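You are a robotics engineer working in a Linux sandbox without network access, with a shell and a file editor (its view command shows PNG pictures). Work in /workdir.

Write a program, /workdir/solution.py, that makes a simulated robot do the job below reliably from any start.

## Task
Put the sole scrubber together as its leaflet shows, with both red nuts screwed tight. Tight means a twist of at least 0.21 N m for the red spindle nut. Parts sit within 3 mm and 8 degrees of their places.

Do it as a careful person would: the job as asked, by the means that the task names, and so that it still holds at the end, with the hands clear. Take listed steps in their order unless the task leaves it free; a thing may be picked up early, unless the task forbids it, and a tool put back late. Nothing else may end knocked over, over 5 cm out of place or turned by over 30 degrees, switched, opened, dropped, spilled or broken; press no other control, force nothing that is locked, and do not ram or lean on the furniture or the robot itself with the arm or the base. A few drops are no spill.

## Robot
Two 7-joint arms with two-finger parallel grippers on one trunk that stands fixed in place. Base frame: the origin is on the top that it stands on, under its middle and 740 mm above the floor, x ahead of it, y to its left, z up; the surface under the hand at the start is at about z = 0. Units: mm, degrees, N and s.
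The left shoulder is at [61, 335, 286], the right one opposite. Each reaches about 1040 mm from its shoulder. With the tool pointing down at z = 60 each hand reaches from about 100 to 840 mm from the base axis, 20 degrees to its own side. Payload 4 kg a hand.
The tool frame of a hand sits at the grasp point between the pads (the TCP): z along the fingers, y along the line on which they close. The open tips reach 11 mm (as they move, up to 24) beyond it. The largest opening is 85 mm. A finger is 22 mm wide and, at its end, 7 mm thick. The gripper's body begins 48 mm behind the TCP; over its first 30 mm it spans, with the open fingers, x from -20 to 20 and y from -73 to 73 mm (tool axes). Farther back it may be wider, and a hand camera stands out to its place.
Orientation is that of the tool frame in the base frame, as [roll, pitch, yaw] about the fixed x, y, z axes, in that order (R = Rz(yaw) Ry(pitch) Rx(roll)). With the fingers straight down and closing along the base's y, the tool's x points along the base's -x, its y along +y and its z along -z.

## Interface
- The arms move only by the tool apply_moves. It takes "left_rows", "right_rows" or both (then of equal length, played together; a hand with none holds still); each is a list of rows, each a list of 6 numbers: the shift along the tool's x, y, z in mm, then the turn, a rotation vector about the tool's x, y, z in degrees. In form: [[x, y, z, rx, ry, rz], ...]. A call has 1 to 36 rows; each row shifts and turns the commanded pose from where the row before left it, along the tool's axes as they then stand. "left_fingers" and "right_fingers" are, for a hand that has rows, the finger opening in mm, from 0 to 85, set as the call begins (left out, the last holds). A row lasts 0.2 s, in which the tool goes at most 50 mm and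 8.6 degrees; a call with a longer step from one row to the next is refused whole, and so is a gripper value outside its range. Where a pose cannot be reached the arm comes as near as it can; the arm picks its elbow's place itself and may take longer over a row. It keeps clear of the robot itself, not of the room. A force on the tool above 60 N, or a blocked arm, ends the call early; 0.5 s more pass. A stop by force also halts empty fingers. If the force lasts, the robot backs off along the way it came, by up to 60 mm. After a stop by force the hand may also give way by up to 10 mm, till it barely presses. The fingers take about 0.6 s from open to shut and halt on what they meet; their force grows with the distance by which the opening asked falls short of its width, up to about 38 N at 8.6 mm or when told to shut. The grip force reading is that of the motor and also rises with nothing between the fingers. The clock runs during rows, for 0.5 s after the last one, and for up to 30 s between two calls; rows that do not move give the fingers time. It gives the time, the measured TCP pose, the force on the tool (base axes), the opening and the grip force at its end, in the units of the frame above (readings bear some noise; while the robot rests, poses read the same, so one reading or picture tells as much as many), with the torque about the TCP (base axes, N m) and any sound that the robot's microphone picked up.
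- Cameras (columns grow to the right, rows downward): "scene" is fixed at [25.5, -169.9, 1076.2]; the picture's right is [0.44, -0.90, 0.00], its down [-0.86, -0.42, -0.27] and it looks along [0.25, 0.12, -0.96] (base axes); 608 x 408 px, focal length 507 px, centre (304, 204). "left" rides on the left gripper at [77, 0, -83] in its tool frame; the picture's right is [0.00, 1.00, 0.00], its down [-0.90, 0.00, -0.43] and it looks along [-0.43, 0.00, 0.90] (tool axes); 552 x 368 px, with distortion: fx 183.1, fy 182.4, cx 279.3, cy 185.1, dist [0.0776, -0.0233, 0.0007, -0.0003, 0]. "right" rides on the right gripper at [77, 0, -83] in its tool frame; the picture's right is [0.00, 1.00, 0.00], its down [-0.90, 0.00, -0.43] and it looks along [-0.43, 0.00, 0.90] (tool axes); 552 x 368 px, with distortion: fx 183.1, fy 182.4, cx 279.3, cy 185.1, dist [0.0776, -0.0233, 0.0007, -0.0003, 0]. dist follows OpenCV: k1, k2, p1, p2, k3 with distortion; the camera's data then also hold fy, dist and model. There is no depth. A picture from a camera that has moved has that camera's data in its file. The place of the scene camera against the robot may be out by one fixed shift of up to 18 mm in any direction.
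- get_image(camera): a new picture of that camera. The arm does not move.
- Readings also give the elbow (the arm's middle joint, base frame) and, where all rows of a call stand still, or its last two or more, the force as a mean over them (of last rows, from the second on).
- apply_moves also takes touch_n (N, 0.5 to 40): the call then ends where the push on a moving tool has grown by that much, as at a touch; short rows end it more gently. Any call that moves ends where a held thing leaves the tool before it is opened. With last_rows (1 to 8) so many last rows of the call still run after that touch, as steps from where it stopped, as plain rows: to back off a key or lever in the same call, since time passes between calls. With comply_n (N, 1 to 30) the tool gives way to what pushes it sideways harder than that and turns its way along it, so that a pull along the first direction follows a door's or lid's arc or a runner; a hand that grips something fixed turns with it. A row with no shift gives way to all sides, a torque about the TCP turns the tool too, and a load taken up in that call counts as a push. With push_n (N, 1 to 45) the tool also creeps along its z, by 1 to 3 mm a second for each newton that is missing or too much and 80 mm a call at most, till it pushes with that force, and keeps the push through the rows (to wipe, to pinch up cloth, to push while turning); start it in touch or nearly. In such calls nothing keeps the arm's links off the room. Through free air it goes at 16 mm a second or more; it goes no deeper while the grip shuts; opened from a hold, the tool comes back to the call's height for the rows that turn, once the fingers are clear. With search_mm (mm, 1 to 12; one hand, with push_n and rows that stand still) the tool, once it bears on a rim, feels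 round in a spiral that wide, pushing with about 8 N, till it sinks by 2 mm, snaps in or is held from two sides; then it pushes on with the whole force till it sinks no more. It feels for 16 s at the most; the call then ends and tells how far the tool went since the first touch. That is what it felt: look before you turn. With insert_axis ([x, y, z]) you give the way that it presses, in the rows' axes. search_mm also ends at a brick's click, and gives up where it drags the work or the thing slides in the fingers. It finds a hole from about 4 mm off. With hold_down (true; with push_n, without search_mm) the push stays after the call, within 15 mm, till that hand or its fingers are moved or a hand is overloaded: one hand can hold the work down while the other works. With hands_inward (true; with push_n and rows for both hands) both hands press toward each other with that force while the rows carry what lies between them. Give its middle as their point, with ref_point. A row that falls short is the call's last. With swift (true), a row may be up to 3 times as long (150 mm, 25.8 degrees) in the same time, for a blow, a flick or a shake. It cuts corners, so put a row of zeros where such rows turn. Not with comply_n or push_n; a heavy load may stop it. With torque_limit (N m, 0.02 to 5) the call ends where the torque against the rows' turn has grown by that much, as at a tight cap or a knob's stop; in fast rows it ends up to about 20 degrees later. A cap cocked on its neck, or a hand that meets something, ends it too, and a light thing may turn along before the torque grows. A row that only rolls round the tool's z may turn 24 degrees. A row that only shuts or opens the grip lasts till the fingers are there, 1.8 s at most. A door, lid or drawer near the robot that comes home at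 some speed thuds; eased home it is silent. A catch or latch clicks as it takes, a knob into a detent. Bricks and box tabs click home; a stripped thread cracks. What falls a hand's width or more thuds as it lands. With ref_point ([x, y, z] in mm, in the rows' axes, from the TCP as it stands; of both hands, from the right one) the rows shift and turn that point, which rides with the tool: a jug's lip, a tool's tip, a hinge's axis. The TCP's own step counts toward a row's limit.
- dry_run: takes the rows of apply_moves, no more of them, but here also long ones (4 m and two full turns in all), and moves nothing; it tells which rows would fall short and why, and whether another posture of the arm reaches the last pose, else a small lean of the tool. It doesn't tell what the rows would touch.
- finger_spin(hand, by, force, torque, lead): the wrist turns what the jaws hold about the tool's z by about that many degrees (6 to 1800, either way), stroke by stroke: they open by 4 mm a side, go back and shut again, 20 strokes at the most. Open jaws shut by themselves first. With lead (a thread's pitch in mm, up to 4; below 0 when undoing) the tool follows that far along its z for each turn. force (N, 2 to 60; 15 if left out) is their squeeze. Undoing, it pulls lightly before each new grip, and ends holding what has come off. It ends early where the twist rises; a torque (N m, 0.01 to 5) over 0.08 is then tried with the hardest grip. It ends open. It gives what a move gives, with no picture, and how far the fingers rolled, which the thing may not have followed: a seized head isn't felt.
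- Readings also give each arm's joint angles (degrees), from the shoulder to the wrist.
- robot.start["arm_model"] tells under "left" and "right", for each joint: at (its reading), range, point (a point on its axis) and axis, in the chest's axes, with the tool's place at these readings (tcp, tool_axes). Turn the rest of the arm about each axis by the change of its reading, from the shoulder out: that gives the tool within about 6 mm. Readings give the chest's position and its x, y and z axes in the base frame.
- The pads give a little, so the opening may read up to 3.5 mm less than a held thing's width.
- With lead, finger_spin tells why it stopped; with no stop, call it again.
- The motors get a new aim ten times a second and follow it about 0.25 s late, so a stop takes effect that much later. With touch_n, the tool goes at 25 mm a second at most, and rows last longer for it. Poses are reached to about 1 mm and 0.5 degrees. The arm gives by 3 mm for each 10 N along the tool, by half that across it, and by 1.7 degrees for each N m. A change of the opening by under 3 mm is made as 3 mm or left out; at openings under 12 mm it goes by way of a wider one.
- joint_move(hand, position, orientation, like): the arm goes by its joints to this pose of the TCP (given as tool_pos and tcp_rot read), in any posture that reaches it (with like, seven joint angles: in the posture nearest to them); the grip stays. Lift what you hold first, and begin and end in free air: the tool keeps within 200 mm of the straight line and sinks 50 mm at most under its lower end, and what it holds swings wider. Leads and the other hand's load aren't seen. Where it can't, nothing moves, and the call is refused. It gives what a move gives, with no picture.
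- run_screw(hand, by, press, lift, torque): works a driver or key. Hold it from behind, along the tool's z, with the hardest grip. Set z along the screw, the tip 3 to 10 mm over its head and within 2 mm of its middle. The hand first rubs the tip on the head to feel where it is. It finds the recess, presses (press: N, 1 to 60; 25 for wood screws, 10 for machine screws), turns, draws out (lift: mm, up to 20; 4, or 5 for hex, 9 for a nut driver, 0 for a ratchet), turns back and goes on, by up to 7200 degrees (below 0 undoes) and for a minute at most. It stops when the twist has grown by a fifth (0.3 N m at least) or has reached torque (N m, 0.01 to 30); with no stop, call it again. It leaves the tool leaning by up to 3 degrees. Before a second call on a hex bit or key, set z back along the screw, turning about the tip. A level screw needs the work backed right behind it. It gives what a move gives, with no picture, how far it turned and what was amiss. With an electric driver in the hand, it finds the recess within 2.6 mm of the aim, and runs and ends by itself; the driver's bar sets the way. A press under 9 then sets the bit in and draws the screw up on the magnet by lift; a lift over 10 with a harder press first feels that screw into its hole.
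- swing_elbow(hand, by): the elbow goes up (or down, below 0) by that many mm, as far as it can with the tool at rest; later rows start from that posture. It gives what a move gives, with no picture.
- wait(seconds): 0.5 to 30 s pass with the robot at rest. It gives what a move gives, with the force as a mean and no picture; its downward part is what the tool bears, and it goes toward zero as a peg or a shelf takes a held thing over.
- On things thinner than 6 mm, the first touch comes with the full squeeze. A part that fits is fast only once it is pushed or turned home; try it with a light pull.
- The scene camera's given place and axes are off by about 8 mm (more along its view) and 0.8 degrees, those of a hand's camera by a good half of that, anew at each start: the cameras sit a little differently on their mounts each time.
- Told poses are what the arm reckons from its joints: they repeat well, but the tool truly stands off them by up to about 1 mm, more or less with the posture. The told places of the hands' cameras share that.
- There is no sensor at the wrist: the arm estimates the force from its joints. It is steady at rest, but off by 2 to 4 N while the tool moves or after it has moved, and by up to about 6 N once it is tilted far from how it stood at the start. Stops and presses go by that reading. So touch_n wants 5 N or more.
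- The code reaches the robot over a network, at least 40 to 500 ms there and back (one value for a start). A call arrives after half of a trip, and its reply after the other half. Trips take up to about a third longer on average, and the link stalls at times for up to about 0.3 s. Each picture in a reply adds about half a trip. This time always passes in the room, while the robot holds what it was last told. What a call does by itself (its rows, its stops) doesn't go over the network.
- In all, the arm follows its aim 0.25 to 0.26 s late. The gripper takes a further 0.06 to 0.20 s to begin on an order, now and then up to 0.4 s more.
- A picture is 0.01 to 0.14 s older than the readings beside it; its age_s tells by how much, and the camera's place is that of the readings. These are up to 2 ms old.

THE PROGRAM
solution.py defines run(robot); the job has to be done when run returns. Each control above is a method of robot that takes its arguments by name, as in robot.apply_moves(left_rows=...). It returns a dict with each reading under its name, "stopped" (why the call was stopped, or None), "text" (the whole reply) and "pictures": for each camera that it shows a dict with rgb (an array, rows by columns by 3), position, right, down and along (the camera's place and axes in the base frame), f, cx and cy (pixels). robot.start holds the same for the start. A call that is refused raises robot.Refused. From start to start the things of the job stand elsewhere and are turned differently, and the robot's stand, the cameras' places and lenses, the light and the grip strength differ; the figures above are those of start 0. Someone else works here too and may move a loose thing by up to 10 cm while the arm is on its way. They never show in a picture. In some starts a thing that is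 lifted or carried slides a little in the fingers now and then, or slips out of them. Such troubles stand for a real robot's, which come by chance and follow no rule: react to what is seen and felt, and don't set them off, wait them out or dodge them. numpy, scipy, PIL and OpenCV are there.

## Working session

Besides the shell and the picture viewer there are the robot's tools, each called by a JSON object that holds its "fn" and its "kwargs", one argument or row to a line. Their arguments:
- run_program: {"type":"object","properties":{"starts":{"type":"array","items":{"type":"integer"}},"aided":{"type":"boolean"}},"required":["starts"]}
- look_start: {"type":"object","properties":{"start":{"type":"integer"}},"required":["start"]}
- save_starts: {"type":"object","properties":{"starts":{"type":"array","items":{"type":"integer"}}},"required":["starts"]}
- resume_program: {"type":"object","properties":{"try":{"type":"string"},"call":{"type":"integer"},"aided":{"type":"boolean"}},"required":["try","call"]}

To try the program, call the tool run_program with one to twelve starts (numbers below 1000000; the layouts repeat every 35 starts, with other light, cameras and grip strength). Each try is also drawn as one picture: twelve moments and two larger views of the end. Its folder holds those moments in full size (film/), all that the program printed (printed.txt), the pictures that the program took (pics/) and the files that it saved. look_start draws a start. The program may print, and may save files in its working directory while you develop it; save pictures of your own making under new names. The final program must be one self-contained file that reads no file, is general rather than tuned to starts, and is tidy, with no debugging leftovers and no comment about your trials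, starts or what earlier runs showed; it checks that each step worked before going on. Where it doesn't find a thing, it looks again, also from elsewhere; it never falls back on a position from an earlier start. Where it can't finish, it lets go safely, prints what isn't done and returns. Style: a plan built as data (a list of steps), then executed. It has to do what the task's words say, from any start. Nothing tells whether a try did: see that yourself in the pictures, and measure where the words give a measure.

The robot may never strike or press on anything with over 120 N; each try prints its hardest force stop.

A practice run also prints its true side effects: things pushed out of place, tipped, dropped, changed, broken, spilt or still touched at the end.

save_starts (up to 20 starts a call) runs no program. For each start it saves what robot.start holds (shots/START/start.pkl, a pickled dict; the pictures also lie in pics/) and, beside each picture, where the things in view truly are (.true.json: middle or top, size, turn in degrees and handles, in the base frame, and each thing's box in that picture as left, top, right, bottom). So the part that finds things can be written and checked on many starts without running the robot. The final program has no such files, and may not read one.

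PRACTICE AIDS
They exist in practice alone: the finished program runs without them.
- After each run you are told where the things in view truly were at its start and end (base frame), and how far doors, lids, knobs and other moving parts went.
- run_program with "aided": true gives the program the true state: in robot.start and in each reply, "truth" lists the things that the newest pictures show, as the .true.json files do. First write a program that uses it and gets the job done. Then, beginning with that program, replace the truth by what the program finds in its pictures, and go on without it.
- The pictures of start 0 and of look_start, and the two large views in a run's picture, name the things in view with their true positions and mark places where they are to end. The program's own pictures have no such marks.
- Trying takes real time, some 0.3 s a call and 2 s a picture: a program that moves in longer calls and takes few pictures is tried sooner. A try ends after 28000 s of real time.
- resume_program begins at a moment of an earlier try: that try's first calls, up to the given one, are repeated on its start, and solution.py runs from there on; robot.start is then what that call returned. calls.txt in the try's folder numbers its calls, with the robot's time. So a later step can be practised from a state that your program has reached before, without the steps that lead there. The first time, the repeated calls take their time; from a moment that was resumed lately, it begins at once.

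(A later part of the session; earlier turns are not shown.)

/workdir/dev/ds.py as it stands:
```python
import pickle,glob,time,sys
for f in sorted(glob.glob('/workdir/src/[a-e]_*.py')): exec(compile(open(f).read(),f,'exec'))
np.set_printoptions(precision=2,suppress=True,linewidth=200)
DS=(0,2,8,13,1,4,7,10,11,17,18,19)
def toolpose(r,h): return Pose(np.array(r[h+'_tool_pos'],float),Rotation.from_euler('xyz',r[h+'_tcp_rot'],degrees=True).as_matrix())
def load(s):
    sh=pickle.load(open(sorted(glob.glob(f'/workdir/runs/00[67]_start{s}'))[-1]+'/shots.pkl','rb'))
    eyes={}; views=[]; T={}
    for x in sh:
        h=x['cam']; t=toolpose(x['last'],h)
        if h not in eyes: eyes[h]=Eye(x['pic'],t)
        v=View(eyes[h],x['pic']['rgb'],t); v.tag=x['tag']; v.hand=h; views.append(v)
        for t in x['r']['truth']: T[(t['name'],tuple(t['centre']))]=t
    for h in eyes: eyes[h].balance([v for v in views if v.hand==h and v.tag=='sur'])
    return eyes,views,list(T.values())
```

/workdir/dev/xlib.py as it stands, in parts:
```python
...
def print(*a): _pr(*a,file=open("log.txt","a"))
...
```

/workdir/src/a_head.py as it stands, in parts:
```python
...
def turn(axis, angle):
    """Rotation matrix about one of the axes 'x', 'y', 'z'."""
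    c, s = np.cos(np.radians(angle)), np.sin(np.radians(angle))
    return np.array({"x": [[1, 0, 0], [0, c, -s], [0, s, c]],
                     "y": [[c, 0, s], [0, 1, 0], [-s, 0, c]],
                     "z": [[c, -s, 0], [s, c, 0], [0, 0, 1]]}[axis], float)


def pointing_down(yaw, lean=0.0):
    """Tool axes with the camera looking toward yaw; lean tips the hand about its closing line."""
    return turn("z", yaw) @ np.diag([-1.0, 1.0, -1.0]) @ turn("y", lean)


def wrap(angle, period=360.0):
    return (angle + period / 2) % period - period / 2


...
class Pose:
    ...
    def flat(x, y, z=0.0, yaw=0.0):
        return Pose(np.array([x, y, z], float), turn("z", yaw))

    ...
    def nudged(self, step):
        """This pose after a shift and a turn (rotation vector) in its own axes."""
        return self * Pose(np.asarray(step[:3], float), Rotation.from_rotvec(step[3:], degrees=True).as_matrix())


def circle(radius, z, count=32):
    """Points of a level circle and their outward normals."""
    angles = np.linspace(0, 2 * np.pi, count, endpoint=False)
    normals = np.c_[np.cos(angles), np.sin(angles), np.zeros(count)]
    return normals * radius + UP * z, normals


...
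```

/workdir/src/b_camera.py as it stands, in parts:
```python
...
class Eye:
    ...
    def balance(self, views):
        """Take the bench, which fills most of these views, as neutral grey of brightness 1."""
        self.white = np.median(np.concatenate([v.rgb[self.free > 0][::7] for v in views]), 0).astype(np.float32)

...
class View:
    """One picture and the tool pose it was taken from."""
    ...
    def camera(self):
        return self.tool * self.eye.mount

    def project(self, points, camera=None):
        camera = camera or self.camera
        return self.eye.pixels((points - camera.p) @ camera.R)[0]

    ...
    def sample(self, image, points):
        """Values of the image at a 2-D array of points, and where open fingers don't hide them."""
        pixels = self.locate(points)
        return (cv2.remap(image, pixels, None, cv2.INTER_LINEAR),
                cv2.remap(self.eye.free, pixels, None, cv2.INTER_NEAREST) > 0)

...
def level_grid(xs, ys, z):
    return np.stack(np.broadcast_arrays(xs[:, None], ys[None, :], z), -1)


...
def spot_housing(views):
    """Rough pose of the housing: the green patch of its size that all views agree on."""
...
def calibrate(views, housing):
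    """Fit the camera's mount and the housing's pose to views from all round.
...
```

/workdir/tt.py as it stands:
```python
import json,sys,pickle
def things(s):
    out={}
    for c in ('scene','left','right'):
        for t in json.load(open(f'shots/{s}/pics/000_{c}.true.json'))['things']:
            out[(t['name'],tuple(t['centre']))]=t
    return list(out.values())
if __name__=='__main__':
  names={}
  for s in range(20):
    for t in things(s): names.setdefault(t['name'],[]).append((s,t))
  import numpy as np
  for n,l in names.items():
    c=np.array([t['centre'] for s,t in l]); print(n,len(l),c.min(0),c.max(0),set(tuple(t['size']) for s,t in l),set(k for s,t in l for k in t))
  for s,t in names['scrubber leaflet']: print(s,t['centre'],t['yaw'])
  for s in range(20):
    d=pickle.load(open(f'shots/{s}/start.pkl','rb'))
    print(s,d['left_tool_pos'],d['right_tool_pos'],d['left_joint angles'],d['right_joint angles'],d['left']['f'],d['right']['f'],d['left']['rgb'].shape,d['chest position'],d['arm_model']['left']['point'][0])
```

```bash
cd /workdir; python - <<'E'
import pickle,numpy as np,sys
sys.path.append('.')
d=pickle.load(open('shots/0/start.pkl','rb'))
for h in ('left','right'):
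    m=d['arm_model'][h]; print(h,m['range'],m['at']); print(m['point'],m['tcp'])
print([k for k in d])
from tt import things
gaps=[]
def poly(t):
    a=np.radians(t['yaw']); sx,sy=t['size'][0]/2,t['size'][1]/2
    if sx==sy: th=np.linspace(0,6.28,60); P=np.c_[np.cos(th),np.sin(th)]*sx
    else: u=np.linspace(-1,1,30); P=np.r_[np.c_[u*sx,0*u+sy],np.c_[u*sx,0*u-sy],np.c_[0*u+sx,u*sy],np.c_[0*u-sx,u*sy]]
    return P@np.array([[np.cos(a),np.sin(a)],[-np.sin(a),np.cos(a)]])+t['centre'][:2]
for s in range(20):
    T=[t for t in things(s) if 'leaflet' not in t['name'] and 'stud' not in t['name']]
    g=[(np.linalg.norm(poly(a)[:,None]-poly(b),axis=2).min().round(),a['name'][:6],b['name'][:6]) for i,a in enumerate(T) for b in T[:i]]
    print(s,len(T),[(int(a),b,c) for a,b,c in sorted(g)[:3]])
E
```

```text
left [[-175.0, 175.0], [-126.0, 126.0], [-175.0, 175.0], [2.0, 145.0], [-175.0, 175.0], [-117.0, 117.0], [-175.0, 175.0]] [11.5, 7.88, -27.23, 86.4, 3.6, 86.61, 141.26]
[[60.0, 330.0, -128.3], [61.1, 335.3, 0.0], [90.6, 335.8, 208.4], [114.9, 325.0, 417.2], [273.3, 189.9, 405.2], [355.7, 123.6, 398.9], [355.5, 123.5, 231.5]] [355.5, 123.6, 89.4]
right [[-175.0, 175.0], [-126.0, 126.0], [-175.0, 175.0], [2.0, 145.0], [-175.0, 175.0], [-117.0, 117.0], [-175.0, 175.0]] [-34.3, 20.93, -73.11, 91.39, 20.17, 82.68, 139.63]
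[[60.0, -330.0, -128.3], [57.0, -334.4, 0.0], [115.5, -382.1, 196.5], [173.9, -419.7, 395.2], [327.8, -281.0, 371.1], [407.8, -212.9, 357.7], [407.8, -212.6, 190.2]] [408.0, -212.6, 48.2]
['stopped', 'text', 'clock', 'left_tool_pos', 'left_tcp_rot', 'left_force', 'left_ft_torque', 'left_width', 'left_grasp_force', 'left_joint angles', 'left_elbow', 'right_tool_pos', 'right_tcp_rot', 'right_force', 'right_ft_torque', 'right_width', 'right_grasp_force', 'right_joint angles', 'right_elbow', 'chest position', 'chest axes', 'pictures', 'arm_model']
0 15 [(40, 'flange', 'white '), (40, 'white ', 'blue b'), (43, 'splash', 'blue b')]
1 14 [(32, 'flat s', 'blue b'), (46, 'red sp', 'blue b'), (46, 'red sp', 'splash')]
2 15 [(29, 'red sp', 'black '), (32, 'flange', 'blue b'), (43, 'flat s', 'splash')]
3 15 [(32, 'flat s', 'black '), (35, 'flat s', 'flange'), (36, 'red sp', 'blue b')]
4 15 [(17, 'red sp', 'splash'), (19, 'flat s', 'splash'), (40, 'red sp', 'white ')]
5 15 [(47, 'flange', 'black '), (49, 'flange', 'black '), (51, 'splash', 'flange')]
6 15 [(32, 'flat s', 'flange'), (42, 'red sp', 'flat s'), (43, 'splash', 'black ')]
7 15 [(33, 'red sp', 'flange'), (44, 'flange', 'flange'), (46, 'red sp', 'flat s')]
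8 14 [(35, 'flange', 'flange'), (45, 'flat s', 'flange'), (48, 'splash', 'flange')]
9 15 [(32, 'splash', 'flange'), (35, 'blue b', 'black '), (39, 'flange', 'white ')]
10 15 [(44, 'flat s', 'flange'), (49, 'splash', 'blue b'), (56, 'flat s', 'flange')]
11 15 [(35, 'splash', 'white '), (43, 'flat s', 'flange'), (47, 'red sp', 'flat s')]
12 15 [(38, 'splash', 'blue b'), (39, 'flange', 'white '), (43, 'flange', 'black ')]
13 15 [(33, 'flange', 'black '), (36, 'flange', 'black '), (43, 'red sp', 'white ')]
14 15 [(24, 'splash', 'white '), (32, 'white ', 'black '), (44, 'red sp', 'flat s')]
15 15 [(33, 'red sp', 'flange'), (38, 'flange', 'white '), (48, 'flat s', 'flange')]
16 15 [(33, 'flat s', 'flange'), (37, 'red sp', 'splash'), (37, 'white ', 'black ')]
17 15 [(38, 'red sp', 'splash'), (41, 'flat s', 'splash'), (44, 'red sp', 'flat s')]
18 15 [(46, 'red sp', 'splash'), (50, 'flat s', 'flange'), (51, 'splash', 'flange')]
19 15 [(32, 'red sp', 'splash'), (39, 'white ', 'blue b'), (44, 'blue b', 'black ')]
```

```bash
cd /workdir; cat > src/d_arm.py <<'E'
# ---------------------------------------------------------------- the arms

class Arm:
    """Kinematics of one arm, kept in the elbow-up posture in which its links lie in an upright plane."""

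    def __init__(self, start, hand):
        model = start["arm_model"][hand]
        chest = Pose(np.array(start["chest position"]), np.array(start["chest axes"]).T)
        points, tcp = chest(model["point"]), chest(model["tcp"])
        self.shoulder = np.array([points[0, 0], points[0, 1], points[1, 2]])
        self.upper, self.fore, self.hand = np.linalg.norm(np.diff([*points[1:6:2], tcp], axis=0), axis=1)
        self.limits = np.array(model["range"]) + np.outer([3, 3, 3, 4, 3, 4, 3], [1, -1])
        self.limits[3, 0] = 22  # a nearly straight elbow follows rows badly
        side = SIDE[hand]
        self.signs = np.array([-side, 1, 1, 1, side, 1, side])

    def posture(self, tool):
        """Joint angles that reach the tool pose, or None."""
        wrist = tool.p - self.hand * tool.R[:, 2] - self.shoulder
        bend = (wrist @ wrist - self.upper ** 2 - self.fore ** 2) / (2 * self.upper * self.fore)
        if abs(bend) > 1:
            return None
        bend = np.arccos(bend)
        pitch = np.arctan2(np.hypot(*wrist[:2]), wrist[2]) - np.arctan2(self.fore * np.sin(bend),
                                                                        self.upper + self.fore * np.cos(bend))
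        swing, pitch, bend = np.degrees([np.arctan2(wrist[1], wrist[0]), pitch, bend])
        rest = (turn("z", swing) @ turn("y", pitch + bend)).T @ tool.R * [-1, -1, 1]
        roll = wrap(np.degrees(np.arctan2(rest[1, 2], rest[0, 2])), 180)
        rest = turn("z", -roll) @ rest
        tip, spin = np.degrees([np.arctan2(rest[0, 2], rest[2, 2]), np.arctan2(rest[1, 0], rest[1, 1])])
        joints = np.array([swing, pitch, 0, bend, roll, tip, spin]) * self.signs
        return joints if np.all((joints > self.limits[:, 0]) & (joints < self.limits[:, 1])) else None

    def links(self, joints):
        """Elbow, wrist and tool pose at these joint angles."""
        q = joints * self.signs
        axes = turn("z", q[0]) @ turn("y", q[1])
        elbow = self.shoulder + self.upper * axes[:, 2]
        axes = axes @ turn("z", q[2]) @ turn("y", q[3])
        wrist = elbow + self.fore * axes[:, 2]
        axes = axes @ turn("z", q[4]) @ turn("y", q[5]) @ turn("z", q[6]) * [-1, -1, 1]
        return elbow, wrist, Pose(wrist + self.hand * axes[:, 2], axes)


E
cat > dev/t_cov.py <<'E'
exec(open('dev/ds.py').read())
st=pickle.load(open('shots/0/start.pkl','rb')); arms={h:Arm(st,h) for h in HANDS}
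eyes,views,T=load(0)
SURVEY=[(420,200,300,10,0),(520,310,320,20,-10),(480,290,280,90,-15),(310,290,270,95,-20),(330,330,270,165,-20),(340,150,270,180,0),(210,90,270,180,-10),(250,100,270,265,-15)]
xs,ys=np.arange(800,-60,-4.),np.arange(620,-620,-4.); G=level_grid(xs,ys,10.); cnt=0
for h in HANDS:
    s=SIDE[h]
    for x,y,z,yaw,lean in SURVEY:
        t=Pose(np.array([x,s*y,z]),pointing_down(s*yaw,lean)); q=arms[h].posture(t); v=View(eyes[h],views[0].rgb,t); c=v.camera.p
        print(h,q,c,v.camera.R[:,2], None if q is None else np.abs(arms[h].links(q)[2].p-t.p).max().round(2))
        _,seen=v.sample(v.rgb,G); px=v.project(G); res=np.sqrt(16/np.abs(np.cross(np.gradient(px,axis=0),np.gradient(px,axis=1))).clip(1e-6)); seen&=res<3
        for b,r,zt in (((60,330),52,330),((60,-330),52,330),((0,0),60,130)):
            for f in np.linspace(0,1,60):
                P=G+(c-G)*f; seen&=~((np.hypot(P[...,0]-b[0],P[...,1]-b[1])<r)&(P[...,2]<zt))
        cnt=cnt+seen
im=cv2.applyColorMap((cnt.clip(0,6)*42).astype(np.uint8),cv2.COLORMAP_VIRIDIS); im=cv2.resize(im,None,fx=3,fy=3,interpolation=0)
sys.path.append('.'); from tt import things
for s in range(20):
    for t in things(s):
        if t['centre'][2]<40: cv2.circle(im,(int((620-t['centre'][1])*.75),int((800-t['centre'][0])*.75)),2,(0,0,255),-1)
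cv2.imwrite('viz/m1.png',im)
E
python dev/t_cov.py 2>&1 | grep -v -i deprec | head -10
```

```text
  _,seen=v.sample(v.rgb,G); px=v.project(G); res=np.sqrt(16/np.abs(np.cross(np.gradient(px,axis=0),np.gradient(px,axis=1))).clip(1e-6)); seen&=res<3
right [ 19.83  11.12   0.    95.38  -0.    73.51 150.17] [ 343.81 -187.11  383.94] [ 0.42 -0.08 -0.9 ] 0.0
right [  5.33  14.36   0.    88.26   4.58  68.39 153.32] [ 434.62 -279.5   389.24] [ 0.54 -0.2  -0.82] 0.0
right [15.94 19.42  0.   89.85 14.9  75.42 69.7 ] [ 479.46 -193.64  341.08] [-0.   -0.65 -0.76] 0.0
right [ 29.27   2.49   0.   115.05  17.04  74.7   49.43] [ 318.29 -189.02  322.45] [-0.06 -0.71 -0.7 ] 0.0
right [  4.18  12.31   0.   103.34   3.7   84.03   9.8 ] [ 427.72 -303.26  322.45] [-0.69 -0.18 -0.7 ] 0.0
right [ 32.71   6.02   0.   107.37  -0.    66.61 -32.71] [ 417.27 -149.46  353.94] [-0.43  0.   -0.9 ] 0.0
right [ 49.65   3.91   0.   110.68  -8.    72.08 -46.75] [300.67 -89.46 339.24] [-0.58  0.   -0.82] 0.0
right [  37.3    -4.89    0.    120.55  -15.1    57.12 -114.86] [ 258.94 -195.94  331.08] [-0.06  0.65 -0.76] 0.0
left [ 19.89  11.12   0.    95.36   0.    73.52 150.11] [344.85 187.   384.3 ] [ 0.42  0.07 -0.9 ] 0.0
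```

View /workdir/viz/m1.png

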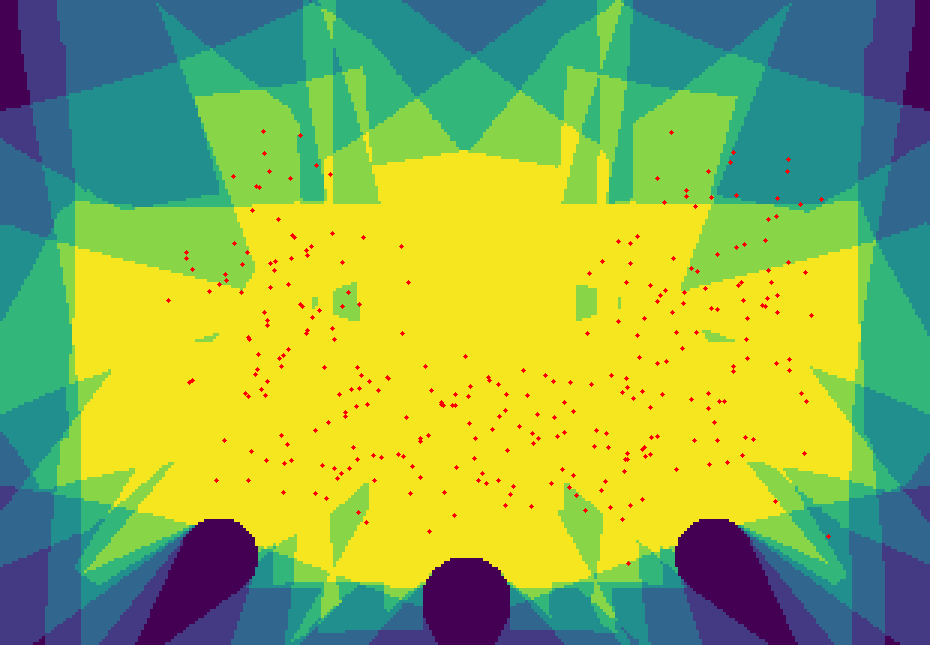

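```bash
cd /workdir; cat > src/f_hand.py <<'E'
class Hand:
    """One arm with its gripper and camera, as the program drives it."""

    def __init__(self, robot, name):
        self.robot, self.name = robot, name
        self.arm = Arm(robot.start, name)
        self.read(robot.start)
        self.aim = self.tool  # the commanded pose, from which rows go on
        self.eye = Eye(robot.start["pictures"][name], self.tool)
        self.opening = self.width

    def read(self, reply):
        rotation = Rotation.from_euler("xyz", reply[f"{self.name}_tcp_rot"], degrees=True)
        self.tool = Pose(np.array(reply[f"{self.name}_tool_pos"], float), rotation.as_matrix())
        self.joints = np.array(reply[f"{self.name}_joint angles"], float)
        self.width = reply[f"{self.name}_width"]
        self.stopped = reply["stopped"]

    def look(self):
        return View(self.eye, self.robot.get_image(camera=self.name)["pictures"][self.name]["rgb"], self.tool)

    def swing(self, joints):
        """Go to a posture by the joints; true if the arm got there."""
        goal = self.arm.links(joints)[2]
        angles = Rotation.from_matrix(goal.R).as_euler("xyz", degrees=True)
        try:
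            self.read(self.robot.joint_move(hand=self.name, position=goal.p.tolist(), orientation=angles.tolist(),
                                            like=joints.tolist()))
        except self.robot.Refused:
            return False
        arrived = np.linalg.norm(self.tool.p - goal.p) < 4
        self.aim = goal if arrived else self.tool
        return arrived

    def play(self, rows, **options):
        self.read(self.robot.apply_moves(**{f"{self.name}_rows": rows}, **options))

    def slide(self, goal, step=35.0, opening=None, **options):
        """Go straight to a pose; true if nothing ended the move early."""
        start = self.aim
        way, twist = goal.p - start.p, Rotation.from_matrix(start.R.T @ goal.R).as_rotvec(degrees=True)
        count = int(np.clip(np.ceil(max(np.linalg.norm(way) / step, np.linalg.norm(twist) / 6)), 1, 36))
        axes = [start.nudged([0, 0, 0, *twist * k / count]).R for k in range(count)]
        if opening is not None:
            options[f"{self.name}_fingers"] = self.opening = float(opening)
        self.play([[*(R.T @ way / count).tolist(), *(twist / count).tolist()] for R in axes], **options)
        if not self.stopped:
            self.aim = goal
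        elif "row's line" in self.stopped:
            share = np.clip((self.tool.p - start.p) @ way / max(way @ way, 1e-9), 0, 1)
            self.aim = start.nudged([*start.R.T @ way * share, *twist * share])
        else:
            self.aim = self.tool
        return not self.stopped

    def grip(self, opening):
        """Set the fingers and return the opening that they reach."""
        self.slide(self.aim, opening=opening)
        return self.width


E
cat > dev/rec.py <<'E'


# ---- dev recorder
import pickle as _pk, time as _tm, builtins as _bi, traceback as _tb
_LOG=open('log.txt','a',buffering=1)
def dbg(*a): _bi.print(*a,file=_LOG)
np.set_printoptions(precision=2,suppress=True,linewidth=220)
class _Rec:
    def __init__(s,robot):
        s._r=robot; s.Refused=robot.Refused; s.start=robot.start; s.f=open('rec.pkl','wb'); s.n=0; s.truth=[]; s.clock=0; s._dump('start',{},robot.start)
    def _dump(s,name,kw,r):
        if isinstance(r,dict):
            r=dict(r); r['pictures']={c:dict(P,rgb=cv2.imencode('.png',P['rgb'])[1]) for c,P in r.get('pictures',{}).items()}
            for c in ('left','right','scene'): r.pop(c,None)
            if r.get('truth'): s.truth=r['truth']
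            s.clock=r.get('clock',s.clock)
        _pk.dump((name,kw,r),s.f); s.f.flush()
    def __getattr__(s,name):
        def call(**kw):
            s.n+=1
            try: r=getattr(s._r,name)(**kw)
            except s.Refused as e:
                dbg(f'#{s.n} REFUSED',name,e); s._dump(name,kw,str(e)); raise
            s._dump(name,kw,r)
            extra=[l for l in r['text'].split('\n') if any(k in l for k in ('sound','leant','heard','thud','crack','microphone'))]
            if (r.get('stopped') and 'as much as was asked' not in r['stopped']) or extra: dbg(f'#{s.n} t={s.clock} {name} STOP',r.get('stopped'),extra)
            return r
        return call
_run=run
def run(robot):
    global REC
    REC=_Rec(robot)
    try: _run(REC)
    except Exception:
        dbg(_tb.format_exc()); raise
E
cat > dev/e9.py <<'E'
PARK=np.array([0,-10,0,40,0,50,90.])
SURVEY=[(420,200,300,10,0),(520,310,320,20,-10),(480,290,280,90,-15),(310,290,270,95,-20),(330,330,270,165,-20),(340,150,270,180,0),(210,90,270,180,-10),(250,100,270,265,-15)]
CAL=[(35,0,235,270),(30,-60,205,180),(30,60,205,180),(35,0,235,90),(30,60,205,5),(30,-60,205,5)]
def run(robot):
    hands=[Hand(robot,n) for n in HANDS]; dbg('park',hands[1].swing(PARK),robot.clock); H=None
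    for hand in hands:
        s=SIDE[hand.name]; views=[]
        for x,y,z,yaw,lean in SURVEY:
            if hand.swing(hand.arm.posture(Pose(np.array([x,s*y,z]),pointing_down(s*yaw,lean)))): views.append(hand.look())
        hand.eye.balance(views)
        if H is None: H=spot_housing(views); dbg('housing',H and (H.p,H.yaw))
        if H is None:
            c=[t for t in robot.truth if 'leaflet' in t['name']]; H=Pose.flat(400,-70)
        views=[]
        for fwd,lat,z,yaw in CAL:
            q=hand.arm.posture(Pose((H*Pose.flat(0,0,0,s*yaw))([fwd,s*lat,z]),pointing_down(H.yaw+s*yaw)))
            if q is not None and hand.swing(q): views.append(hand.look())
        H2,e=calibrate(views,H); dbg(hand.name,len(views),H2.p,H2.yaw,e,hand.eye.mount.p,robot.clock)
        if s<0: hand.swing(PARK)
E
cat src/a_*.py src/b_*.py src/d_*.py src/f_*.py dev/e9.py dev/rec.py > solution.py
cat > dev/t_path.py <<'E'
exec(open('dev/ds.py').read()); exec(open('dev/e9.py').read())
for s in range(20):
    st=pickle.load(open(f'shots/{s}/start.pkl','rb')); A={h:Arm(st,h) for h in HANDS}; q={h:np.array(st[h+'_joint angles']) for h in HANDS}
    def pts(h,q):
        e,w,t=A[h].links(q); return np.r_[np.linspace(e,w,8),np.linspace(w,t.p,8)]
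    P=np.array([pts('left',x) for x in np.linspace(q['left'],PARK,30)]); d=np.linalg.norm(P.reshape(-1,1,3)-pts('right',q['right']),axis=2).min()
    q1=A['right'].posture(Pose(np.array([420,-200,300.]),pointing_down(-10))); Q=np.array([pts('right',x) for x in np.linspace(q['right'],q1,30)])
    print(s,int(np.linalg.norm(A['left'].links(q['left'])[2].p-st['left_tool_pos'])),int(d),int(np.linalg.norm(P[0][:,None]-pts('right',q['right']),axis=2).min()),P[...,2].min().round(),Q[...,2].min().round(),Q[...,1].min().round(),end=' | ')
print(A['left'].links(PARK)[2])
E
python dev/t_path.py
```

```text
0 6 565 565 374.0 296.0 -710.0 | 1 4 290 290 367.0 300.0 -610.0 | 2 5 312 312 349.0 300.0 -610.0 | 3 2 184 184 372.0 300.0 -303.0 | 4 5 559 559 382.0 300.0 -694.0 | 5 5 507 507 350.0 300.0 -689.0 | 6 3 553 553 368.0 297.0 -717.0 | 7 6 569 569 358.0 300.0 -665.0 | 8 1 314 314 306.0 300.0 -342.0 | 9 1 584 584 405.0 298.0 -710.0 | 10 2 550 550 355.0 298.0 -698.0 | 11 7 324 324 313.0 300.0 -329.0 | 12 7 397 397 369.0 300.0 -334.0 | 13 15 614 614 343.0 299.0 -609.0 | 14 3 604 604 305.0 299.0 -691.0 | 15 6 612 612 318.0 300.0 -733.0 | 16 5 174 174 303.0 300.0 -302.0 | 17 3 325 369 336.0 294.0 -302.0 | 18 1 166 166 362.0 300.0 -302.0 | 19 4 631 676 315.0 300.0 -538.0 | Pose(p=array([ 448.84,  330.  , 1026.34]), R=array([[-0.  ,  0.17,  0.98],
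       [-1.  , -0.  ,  0.  ],
       [ 0.  , -0.98,  0.17]]))
```

```bash
cd /workdir; sed -i 's/self.signs = np.array(\[-side, 1, 1, 1, side, 1, side\])/self.signs = np.array([-side, 1, side, 1, side, 1, side])/' src/d_arm.py; sed -i "s/A\['left'\].links(q\['left'\])\[2\].p-st\['left_tool_pos'\]/A['right'].links(q['right'])[2].p-st['right_tool_pos']/" dev/t_path.py; python dev/t_path.py; cat src/a_*.py src/b_*.py src/d_*.py src/f_*.py dev/e9.py dev/rec.py > solution.py
```

```text
0 14 330 340 374.0 292.0 -414.0 | 1 14 290 290 367.0 300.0 -370.0 | 2 14 312 312 349.0 300.0 -342.0 | 3 13 400 400 372.0 300.0 -425.0 | 4 16 346 350 382.0 300.0 -415.0 | 5 10 292 303 350.0 300.0 -358.0 | 6 11 338 356 368.0 294.0 -369.0 | 7 9 329 330 358.0 300.0 -349.0 | 8 3 506 506 306.0 300.0 -520.0 | 9 16 350 354 405.0 297.0 -440.0 | 10 16 327 330 355.0 297.0 -424.0 | 11 1 317 317 313.0 300.0 -329.0 | 12 1 380 380 369.0 300.0 -334.0 | 13 7 395 397 343.0 297.0 -325.0 | 14 16 316 316 305.0 298.0 -415.0 | 15 12 422 423 318.0 300.0 -422.0 | 16 11 402 402 303.0 300.0 -363.0 | 17 16 397 397 336.0 289.0 -442.0 | 18 10 457 457 362.0 300.0 -473.0 | 19 13 399 399 315.0 300.0 -538.0 | Pose(p=array([ 448.84,  330.  , 1026.34]), R=array([[-0.  ,  0.17,  0.98],
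       [-1.  , -0.  ,  0.  ],
       [ 0.  , -0.98,  0.17]]))
```

{"fn": "run_program", "kwargs": {
  "starts": [0,1,2,3,4,5,6,7,8,9],
  "aided": true
}}

```text
start 0: the program ran to its end; ended at 112 s after 58 calls; force stops 0; side effects: none; picture: runs/012_start0/film.png
truly, at the start (base frame, mm): black brush ring middle [160.0, -18.0, 9.0], turned 155.0 degrees; blue brush ring middle [486.0, 230.0, 9.0], turned -63.0 degrees; white brush ring middle [392.0, 217.0, 9.0], turned -172.0 degrees; flange middle [310.0, 187.0, 5.0], turned 133.0 degrees; flange middle [213.0, 321.0, 5.0], turned 146.0 degrees; splash guard middle [421.0, 327.0, 31.0], turned 48.0 degrees; black brush ring middle [375.0, -239.0, 9.0], turned 120.0 degrees; blue brush ring middle [399.0, -371.0, 9.0], turned -150.0 degrees; white brush ring middle [293.0, -33.0, 9.0], turned 20.0 degrees; flange middle [265.0, -346.0, 5.0], turned 140.0 degrees; flange middle [277.0, -210.0, 5.0], turned -52.0 degrees; splash guard middle [525.0, -307.0, 31.0], turned 119.0 degrees; flat sole brush middle [175.0, 174.0, 16.0], turned 141.0 degrees; red spindle nut middle [292.0, 264.0, 7.0], turned 159.0 degrees; red spindle nut middle [263.0, -132.0, 7.0], turned 14.0 degrees; scrubber leaflet middle [630.0, -35.0, 133.0], turned -90.0 degrees
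truly, at the end (base frame, mm): black brush ring middle [160.0, -18.0, 9.0], turned 155.0 degrees; blue brush ring middle [486.0, 230.0, 9.0], turned -63.0 degrees; white brush ring middle [392.0, 217.0, 9.0], turned -172.0 degrees; flange middle [310.0, 187.0, 5.0], turned 133.0 degrees; flange middle [213.0, 321.0, 5.0], turned 146.0 degrees; splash guard middle [421.0, 327.0, 31.0], turned 48.0 degrees; black brush ring middle [375.0, -239.0, 9.0], turned 120.0 degrees; blue brush ring middle [399.0, -371.0, 9.0], turned -150.0 degrees; white brush ring middle [293.0, -33.0, 9.0], turned 20.0 degrees; flange middle [265.0, -346.0, 5.0], turned 140.0 degrees; flange middle [277.0, -210.0, 5.0], turned -52.0 degrees; splash guard middle [525.0, -307.0, 31.0], turned 119.0 degrees; flat sole brush middle [175.0, 174.0, 16.0], turned 141.0 degrees; red spindle nut middle [292.0, 264.0, 7.0], turned 159.0 degrees; red spindle nut middle [263.0, -132.0, 7.0], turned 14.0 degrees; scrubber leaflet middle [630.0, -35.0, 133.0], turned -90.0 degrees

start 1: the program ran to its end; ended at 130 s after 58 calls; force stops 0; side effects: none; picture: runs/012_start1/film.png
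truly, at the start (base frame, mm): black brush ring middle [411.0, 341.0, 9.0], turned -156.0 degrees; blue brush ring middle [520.0, 284.0, 9.0], turned -128.0 degrees; white brush ring middle [274.0, 167.0, 9.0], turned 42.0 degrees; flange middle [273.0, -83.0, 5.0], turned -71.0 degrees; splash guard middle [394.0, 219.0, 31.0], turned -46.0 degrees; black brush ring middle [597.0, -358.0, 9.0], turned -10.0 degrees; blue brush ring middle [357.0, -282.0, 9.0], turned -172.0 degrees; white brush ring middle [402.0, -403.0, 9.0], turned 93.0 degrees; flange middle [174.0, -130.0, 5.0], turned -111.0 degrees; flange middle [215.0, -14.0, 5.0], turned 107.0 degrees; splash guard middle [204.0, -239.0, 31.0], turned -101.0 degrees; flat sole brush middle [455.0, -278.0, 16.0], turned 152.0 degrees; red spindle nut middle [322.0, 247.0, 7.0], turned 178.0 degrees; red spindle nut middle [312.0, -358.0, 7.0], turned 71.0 degrees; scrubber leaflet middle [627.0, -25.0, 133.0], turned -89.0 degrees; worn stud middle [412.0, 420.0, 133.0], turned -90.0 degrees
truly, at the end (base frame, mm): black brush ring middle [411.0, 341.0, 9.0], turned -156.0 degrees; blue brush ring middle [520.0, 284.0, 9.0], turned -128.0 degrees; white brush ring middle [274.0, 167.0, 9.0], turned 42.0 degrees; flange middle [273.0, -83.0, 5.0], turned -71.0 degrees; splash guard middle [394.0, 219.0, 31.0], turned -46.0 degrees; black brush ring middle [597.0, -358.0, 9.0], turned -10.0 degrees; blue brush ring middle [357.0, -282.0, 9.0], turned -172.0 degrees; white brush ring middle [402.0, -403.0, 9.0], turned 93.0 degrees; flange middle [174.0, -130.0, 5.0], turned -111.0 degrees; flange middle [215.0, -14.0, 5.0], turned 107.0 degrees; splash guard middle [204.0, -239.0, 31.0], turned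 -101.0 degrees; flat sole brush middle [455.0, -278.0, 16.0], turned 152.0 degrees; red spindle nut middle [322.0, 247.0, 7.0], turned 178.0 degrees; red spindle nut middle [312.0, -358.0, 7.0], turned 71.0 degrees; scrubber leaflet middle [627.0, -25.0, 133.0], turned -89.0 degrees

start 2: the program ran to its end; ended at 119 s after 55 calls; force stops 0; side effects: none; picture: runs/012_start2/film.png
truly, at the start (base frame, mm): black brush ring middle [117.0, 142.0, 9.0], turned 104.0 degrees; blue brush ring middle [326.0, 242.0, 9.0], turned -3.0 degrees; white brush ring middle [434.0, 320.0, 9.0], turned 105.0 degrees; flange middle [216.0, 59.0, 5.0], turned -108.0 degrees; flange middle [92.0, 47.0, 5.0], turned 37.0 degrees; splash guard middle [290.0, 368.0, 31.0], turned -2.0 degrees; black brush ring middle [413.0, -267.0, 9.0], turned 55.0 degrees; blue brush ring middle [356.0, -163.0, 9.0], turned 13.0 degrees; white brush ring middle [222.0, -188.0, 9.0], turned 164.0 degrees; flange middle [435.0, -166.0, 5.0], turned 92.0 degrees; flange middle [256.0, -325.0, 5.0], turned -77.0 degrees; splash guard middle [141.0, -61.0, 31.0], turned 140.0 degrees; flat sole brush middle [247.0, -96.0, 16.0], turned 77.0 degrees; red spindle nut middle [188.0, 144.0, 7.0], turned 41.0 degrees; red spindle nut middle [562.0, -257.0, 7.0], turned -156.0 degrees; scrubber leaflet middle [570.0, 28.0, 133.0], turned -91.0 degrees
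truly, at the end (base frame, mm): black brush ring middle [117.0, 142.0, 9.0], turned 104.0 degrees; blue brush ring middle [326.0, 242.0, 9.0], turned -3.0 degrees; white brush ring middle [434.0, 320.0, 9.0], turned 105.0 degrees; flange middle [216.0, 59.0, 5.0], turned -108.0 degrees; flange middle [92.0, 47.0, 5.0], turned 37.0 degrees; splash guard middle [290.0, 368.0, 31.0], turned -2.0 degrees; black brush ring middle [413.0, -267.0, 9.0], turned 55.0 degrees; blue brush ring middle [356.0, -163.0, 9.0], turned 13.0 degrees; white brush ring middle [222.0, -188.0, 9.0], turned 164.0 degrees; flange middle [435.0, -166.0, 5.0], turned 92.0 degrees; flange middle [256.0, -325.0, 5.0], turned -77.0 degrees; splash guard middle [141.0, -61.0, 31.0], turned 140.0 degrees; flat sole brush middle [247.0, -96.0, 16.0], turned 77.0 degrees; red spindle nut middle [188.0, 144.0, 7.0], turned 41.0 degrees; red spindle nut middle [562.0, -257.0, 7.0], turned -156.0 degrees; scrubber leaflet middle [570.0, 28.0, 133.0], turned -91.0 degrees

start 3: the program ran to its end; ended at 133 s after 58 calls; force stops 0; side effects: none; picture: runs/012_start3/film.png
truly, at the start (base frame, mm): black brush ring middle [193.0, 122.0, 9.0], turned -175.0 degrees; blue brush ring middle [472.0, 205.0, 9.0], turned -176.0 degrees; white brush ring middle [475.0, 307.0, 9.0], turned 134.0 degrees; flange middle [272.0, -4.0, 5.0], turned -62.0 degrees; flange middle [383.0, 267.0, 5.0], turned -169.0 degrees; splash guard middle [271.0, 289.0, 31.0], turned 160.0 degrees; black brush ring middle [193.0, -370.0, 9.0], turned -159.0 degrees; blue brush ring middle [420.0, -365.0, 9.0], turned 15.0 degrees; white brush ring middle [244.0, -119.0, 9.0], turned 113.0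 degrees; flange middle [174.0, -282.0, 5.0], turned 68.0 degrees; flange middle [485.0, -230.0, 5.0], turned 86.0 degrees; splash guard middle [269.0, -224.0, 31.0], turned 80.0 degrees; flat sole brush middle [177.0, 12.0, 16.0], turned 25.0 degrees; red spindle nut middle [310.0, 143.0, 7.0], turned 49.0 degrees; red spindle nut middle [395.0, -291.0, 7.0], turned -98.0 degrees; scrubber leaflet middle [623.0, -36.0, 133.0], turned -90.0 degrees
truly, at the end (base frame, mm): black brush ring middle [193.0, 122.0, 9.0], turned -175.0 degrees; blue brush ring middle [472.0, 205.0, 9.0], turned -176.0 degrees; white brush ring middle [475.0, 307.0, 9.0], turned 134.0 degrees; flange middle [272.0, -4.0, 5.0], turned -62.0 degrees; flange middle [383.0, 267.0, 5.0], turned -169.0 degrees; splash guard middle [271.0, 289.0, 31.0], turned 160.0 degrees; black brush ring middle [193.0, -370.0, 9.0], turned -159.0 degrees; blue brush ring middle [420.0, -365.0, 9.0], turned 15.0 degrees; white brush ring middle [244.0, -119.0, 9.0], turned 113.0 degrees; flange middle [174.0, -282.0, 5.0], turned 68.0 degrees; flange middle [485.0, -230.0, 5.0], turned 86.0 degrees; splash guard middle [269.0, -224.0, 31.0], turned 80.0 degrees; flat sole brush middle [177.0, 12.0, 16.0], turned 25.0 degrees; red spindle nut middle [310.0, 143.0, 7.0], turned 49.0 degrees; red spindle nut middle [395.0, -291.0, 7.0], turned -98.0 degrees; scrubber leaflet middle [623.0, -36.0, 133.0], turned -90.0 degrees

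start 4: the program ran to its end; ended at 117 s after 58 calls; force stops 0; side effects: none; picture: runs/012_start4/film.png
truly, at the start (base frame, mm): black brush ring middle [135.0, 185.0, 9.0], turned 12.0 degrees; blue brush ring middle [456.0, 372.0, 9.0], turned 5.0 degrees; white brush ring middle [244.0, 78.0, 9.0], turned 165.0 degrees; flange middle [308.0, 277.0, 5.0], turned -149.0 degrees; flange middle [507.0, 249.0, 5.0], turned -102.0 degrees; splash guard middle [113.0, 14.0, 31.0], turned -82.0 degrees; black brush ring middle [538.0, -295.0, 9.0], turned 47.0 degrees; blue brush ring middle [295.0, -215.0, 9.0], turned 122.0 degrees; white brush ring middle [479.0, -401.0, 9.0], turned -27.0 degrees; flange middle [305.0, -358.0, 5.0], turned -25.0 degrees; flange middle [171.0, -213.0, 5.0], turned 42.0 degrees; splash guard middle [299.0, -107.0, 31.0], turned 106.0 degrees; flat sole brush middle [209.0, -91.0, 16.0], turned 2.0 degrees; red spindle nut middle [164.0, 60.0, 7.0], turned -179.0 degrees; red spindle nut middle [181.0, -326.0, 7.0], turned -130.0 degrees; scrubber leaflet middle [631.0, -2.0, 133.0], turned -90.0 degrees
truly, at the end (base frame, mm): black brush ring middle [135.0, 185.0, 9.0], turned 12.0 degrees; blue brush ring middle [456.0, 372.0, 9.0], turned 5.0 degrees; white brush ring middle [244.0, 78.0, 9.0], turned 165.0 degrees; flange middle [308.0, 277.0, 5.0], turned -149.0 degrees; flange middle [507.0, 249.0, 5.0], turned -102.0 degrees; splash guard middle [113.0, 14.0, 31.0], turned -82.0 degrees; black brush ring middle [538.0, -295.0, 9.0], turned 47.0 degrees; blue brush ring middle [295.0, -215.0, 9.0], turned 122.0 degrees; white brush ring middle [479.0, -401.0, 9.0], turned -27.0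 degrees; flange middle [305.0, -358.0, 5.0], turned -25.0 degrees; flange middle [171.0, -213.0, 5.0], turned 42.0 degrees; splash guard middle [299.0, -107.0, 31.0], turned 106.0 degrees; flat sole brush middle [209.0, -91.0, 16.0], turned 2.0 degrees; red spindle nut middle [164.0, 60.0, 7.0], turned -179.0 degrees; red spindle nut middle [181.0, -326.0, 7.0], turned -130.0 degrees; scrubber leaflet middle [631.0, -2.0, 133.0], turned -90.0 degrees

start 5: the program ran to its end; ended at 109 s after 58 calls; force stops 0; side effects: none; picture: runs/012_start5/film.png
truly, at the start (base frame, mm): black brush ring middle [182.0, 241.0, 9.0], turned -170.0 degrees; blue brush ring middle [484.0, 227.0, 9.0], turned -71.0 degrees; white brush ring middle [596.0, 267.0, 9.0], turned 70.0 degrees; flange middle [297.0, 103.0, 5.0], turned -16.0 degrees; flange middle [203.0, 149.0, 5.0], turned 117.0 degrees; splash guard middle [356.0, 211.0, 31.0], turned 108.0 degrees; black brush ring middle [424.0, -215.0, 9.0], turned 10.0 degrees; blue brush ring middle [508.0, -404.0, 9.0], turned 42.0 degrees; white brush ring middle [335.0, -290.0, 9.0], turned 76.0 degrees; flange middle [226.0, -175.0, 5.0], turned -141.0 degrees; flange middle [438.0, -310.0, 5.0], turned -155.0 degrees; splash guard middle [146.0, -182.0, 31.0], turned 180.0 degrees; flat sole brush middle [245.0, -46.0, 16.0], turned -95.0 degrees; red spindle nut middle [281.0, 271.0, 7.0], turned -44.0 degrees; red spindle nut middle [406.0, -417.0, 7.0], turned 176.0 degrees; worn stud middle [360.0, 420.0, 133.0], turned -90.0 degrees
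truly, at the end (base frame, mm): black brush ring middle [182.0, 241.0, 9.0], turned -170.0 degrees; blue brush ring middle [484.0, 227.0, 9.0], turned -71.0 degrees; white brush ring middle [596.0, 267.0, 9.0], turned 70.0 degrees; flange middle [297.0, 103.0, 5.0], turned -16.0 degrees; flange middle [203.0, 149.0, 5.0], turned 117.0 degrees; splash guard middle [356.0, 211.0, 31.0], turned 108.0 degrees; black brush ring middle [424.0, -215.0, 9.0], turned 10.0 degrees; blue brush ring middle [508.0, -404.0, 9.0], turned 42.0 degrees; white brush ring middle [335.0, -290.0, 9.0], turned 76.0 degrees; flange middle [226.0, -175.0, 5.0], turned -141.0 degrees; flange middle [438.0, -310.0, 5.0], turned -155.0 degrees; flat sole brush middle [245.0, -46.0, 16.0], turned -95.0 degrees; red spindle nut middle [281.0, 271.0, 7.0], turned -44.0 degrees; red spindle nut middle [406.0, -417.0, 7.0], turned 176.0 degrees; scrubber leaflet middle [632.0, -20.0, 133.0], turned -90.0 degrees

start 6: the program ran to its end; ended at 116 s after 58 calls; force stops 0; side effects: none; picture: runs/012_start6/film.png
truly, at the start (base frame, mm): black brush ring middle [142.0, 200.0, 9.0], turned 9.0 degrees; blue brush ring middle [451.0, 253.0, 9.0], turned 77.0 degrees; white brush ring middle [551.0, 278.0, 9.0], turned 104.0 degrees; flange middle [194.0, 89.0, 5.0], turned -67.0 degrees; flange middle [245.0, 160.0, 5.0], turned -104.0 degrees; splash guard middle [334.0, 235.0, 31.0], turned 149.0 degrees; black brush ring middle [257.0, -247.0, 9.0], turned -36.0 degrees; blue brush ring middle [383.0, -416.0, 9.0], turned -48.0 degrees; white brush ring middle [537.0, -329.0, 9.0], turned -17.0 degrees; flange middle [287.0, -44.0, 5.0], turned 81.0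 degrees; flange middle [357.0, -309.0, 5.0], turned 57.0 degrees; splash guard middle [158.0, -187.0, 31.0], turned -136.0 degrees; flat sole brush middle [189.0, -12.0, 16.0], turned -19.0 degrees; red spindle nut middle [280.0, 45.0, 7.0], turned 165.0 degrees; red spindle nut middle [449.0, -220.0, 7.0], turned 104.0 degrees; worn stud middle [360.0, 420.0, 133.0], turned -90.0 degrees
truly, at the end (base frame, mm): black brush ring middle [142.0, 200.0, 9.0], turned 9.0 degrees; blue brush ring middle [451.0, 253.0, 9.0], turned 77.0 degrees; white brush ring middle [551.0, 278.0, 9.0], turned 104.0 degrees; flange middle [194.0, 89.0, 5.0], turned -67.0 degrees; flange middle [245.0, 160.0, 5.0], turned -104.0 degrees; splash guard middle [334.0, 235.0, 31.0], turned 149.0 degrees; black brush ring middle [257.0, -247.0, 9.0], turned -36.0 degrees; blue brush ring middle [383.0, -416.0, 9.0], turned -48.0 degrees; white brush ring middle [537.0, -329.0, 9.0], turned -17.0 degrees; flange middle [287.0, -44.0, 5.0], turned 81.0 degrees; flange middle [357.0, -309.0, 5.0], turned 57.0 degrees; splash guard middle [158.0, -187.0, 31.0], turned -136.0 degrees; flat sole brush middle [189.0, -12.0, 16.0], turned -19.0 degrees; red spindle nut middle [280.0, 45.0, 7.0], turned 165.0 degrees; red spindle nut middle [449.0, -220.0, 7.0], turned 104.0 degrees; scrubber leaflet middle [637.0, 5.0, 133.0], turned -90.0 degrees

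start 7: the program ran to its end; ended at 116 s after 58 calls; force stops 0; side effects: none; picture: runs/012_start7/film.png
truly, at the start (base frame, mm): black brush ring middle [567.0, 179.0, 9.0], turned -83.0 degrees; blue brush ring middle [359.0, 210.0, 9.0], turned -108.0 degrees; white brush ring middle [450.0, 164.0, 9.0], turned -82.0 degrees; flange middle [464.0, 290.0, 5.0], turned 86.0 degrees; flange middle [237.0, 182.0, 5.0], turned 101.0 degrees; splash guard middle [356.0, 83.0, 31.0], turned 139.0 degrees; black brush ring middle [535.0, -417.0, 9.0], turned 43.0 degrees; blue brush ring middle [213.0, -306.0, 9.0], turned 0.0 degrees; white brush ring middle [253.0, -54.0, 9.0], turned 8.0 degrees; flange middle [188.0, -214.0, 5.0], turned 39.0 degrees; flange middle [150.0, -139.0, 5.0], turned -170.0 degrees; splash guard middle [348.0, -375.0, 31.0], turned 8.0 degrees; flat sole brush middle [211.0, 59.0, 16.0], turned 78.0 degrees; red spindle nut middle [175.0, 154.0, 7.0], turned -30.0 degrees; red spindle nut middle [276.0, -448.0, 7.0], turned -50.0 degrees; worn stud middle [412.0, 320.0, 133.0], turned -90.0 degrees
truly, at the end (base frame, mm): black brush ring middle [567.0, 179.0, 9.0], turned -83.0 degrees; blue brush ring middle [359.0, 210.0, 9.0], turned -108.0 degrees; white brush ring middle [450.0, 164.0, 9.0], turned -82.0 degrees; flange middle [464.0, 290.0, 5.0], turned 86.0 degrees; flange middle [237.0, 182.0, 5.0], turned 101.0 degrees; splash guard middle [356.0, 83.0, 31.0], turned 139.0 degrees; black brush ring middle [535.0, -417.0, 9.0], turned 43.0 degrees; blue brush ring middle [213.0, -306.0, 9.0], turned 0.0 degrees; white brush ring middle [253.0, -54.0, 9.0], turned 8.0 degrees; flange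 middle [188.0, -214.0, 5.0], turned 39.0 degrees; flange middle [150.0, -139.0, 5.0], turned -170.0 degrees; splash guard middle [348.0, -375.0, 31.0], turned 8.0 degrees; flat sole brush middle [211.0, 59.0, 16.0], turned 78.0 degrees; red spindle nut middle [175.0, 154.0, 7.0], turned -30.0 degrees; red spindle nut middle [276.0, -448.0, 7.0], turned -50.0 degrees; scrubber leaflet middle [619.0, -93.0, 133.0], turned -89.0 degrees

start 8: the program ran to its end; ended at 137 s after 58 calls; force stops 0; side effects: none; picture: runs/012_start8/film.png
truly, at the start (base frame, mm): black brush ring middle [281.0, 151.0, 9.0], turned -160.0 degrees; blue brush ring middle [417.0, 260.0, 9.0], turned -51.0 degrees; white brush ring middle [142.0, 73.0, 9.0], turned -106.0 degrees; flange middle [194.0, -247.0, 5.0], turned 165.0 degrees; flange middle [205.0, -173.0, 5.0], turned 116.0 degrees; splash guard middle [424.0, 76.0, 31.0], turned 61.0 degrees; black brush ring middle [423.0, -408.0, 9.0], turned -23.0 degrees; blue brush ring middle [183.0, -350.0, 9.0], turned -55.0 degrees; white brush ring middle [527.0, -447.0, 9.0], turned -40.0 degrees; flange middle [276.0, -324.0, 5.0], turned 137.0 degrees; flange middle [85.0, -484.0, 5.0], turned -160.0 degrees; splash guard middle [306.0, -432.0, 31.0], turned -7.0 degrees; flat sole brush middle [199.0, -57.0, 16.0], turned -26.0 degrees; red spindle nut middle [311.0, 53.0, 7.0], turned -170.0 degrees; scrubber leaflet middle [582.0, -170.0, 133.0], turned -90.0 degrees; worn stud middle [362.0, 270.0, 133.0], turned -90.0 degrees
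truly, at the end (base frame, mm): black brush ring middle [281.0, 151.0, 9.0], turned -160.0 degrees; blue brush ring middle [417.0, 260.0, 9.0], turned -51.0 degrees; white brush ring middle [142.0, 73.0, 9.0], turned -106.0 degrees; flange middle [194.0, -247.0, 5.0], turned 165.0 degrees; flange middle [205.0, -173.0, 5.0], turned 116.0 degrees; splash guard middle [424.0, 76.0, 31.0], turned 61.0 degrees; black brush ring middle [423.0, -408.0, 9.0], turned -23.0 degrees; blue brush ring middle [183.0, -350.0, 9.0], turned -55.0 degrees; white brush ring middle [527.0, -447.0, 9.0], turned -40.0 degrees; flange middle [276.0, -324.0, 5.0], turned 137.0 degrees; flange middle [85.0, -484.0, 5.0], turned -160.0 degrees; splash guard middle [306.0, -432.0, 31.0], turned -7.0 degrees; flat sole brush middle [199.0, -57.0, 16.0], turned -26.0 degrees; red spindle nut middle [311.0, 53.0, 7.0], turned -170.0 degrees; scrubber leaflet middle [582.0, -170.0, 133.0], turned -90.0 degrees

start 9: the program ran to its end; ended at 113 s after 58 calls; force stops 0; side effects: none; picture: runs/012_start9/film.png
truly, at the start (base frame, mm): black brush ring middle [394.0, 141.0, 9.0], turned 82.0 degrees; blue brush ring middle [484.0, 136.0, 9.0], turned -87.0 degrees; white brush ring middle [562.0, 233.0, 9.0], turned -51.0 degrees; flange middle [421.0, 235.0, 5.0], turned -116.0 degrees; flange middle [186.0, 232.0, 5.0], turned -59.0 degrees; splash guard middle [311.0, 245.0, 31.0], turned -165.0 degrees; black brush ring middle [265.0, -339.0, 9.0], turned 180.0 degrees; blue brush ring middle [583.0, -354.0, 9.0], turned -125.0 degrees; white brush ring middle [252.0, -145.0, 9.0], turned -109.0 degrees; flange middle [166.0, -144.0, 5.0], turned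 93.0 degrees; flange middle [315.0, -415.0, 5.0], turned 160.0 degrees; splash guard middle [107.0, -210.0, 31.0], turned -80.0 degrees; flat sole brush middle [261.0, 31.0, 16.0], turned 95.0 degrees; red spindle nut middle [250.0, 160.0, 7.0], turned -98.0 degrees; red spindle nut middle [450.0, -431.0, 7.0], turned -86.0 degrees; worn stud middle [360.0, 370.0, 133.0], turned -90.0 degrees
truly, at the end (base frame, mm): black brush ring middle [394.0, 141.0, 9.0], turned 82.0 degrees; blue brush ring middle [484.0, 136.0, 9.0], turned -87.0 degrees; white brush ring middle [562.0, 233.0, 9.0], turned -51.0 degrees; flange middle [421.0, 235.0, 5.0], turned -116.0 degrees; flange middle [186.0, 232.0, 5.0], turned -59.0 degrees; splash guard middle [311.0, 245.0, 31.0], turned -165.0 degrees; black brush ring middle [265.0, -339.0, 9.0], turned 180.0 degrees; blue brush ring middle [583.0, -354.0, 9.0], turned -125.0 degrees; white brush ring middle [252.0, -145.0, 9.0], turned -109.0 degrees; flange middle [166.0, -144.0, 5.0], turned 93.0 degrees; flange middle [315.0, -415.0, 5.0], turned 160.0 degrees; splash guard middle [107.0, -210.0, 31.0], turned -80.0 degrees; flat sole brush middle [261.0, 31.0, 16.0], turned 95.0 degrees; red spindle nut middle [250.0, 160.0, 7.0], turned -98.0 degrees; red spindle nut middle [450.0, -431.0, 7.0], turned -86.0 degrees; scrubber leaflet middle [628.0, -59.0, 133.0], turned -89.0 degrees
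```

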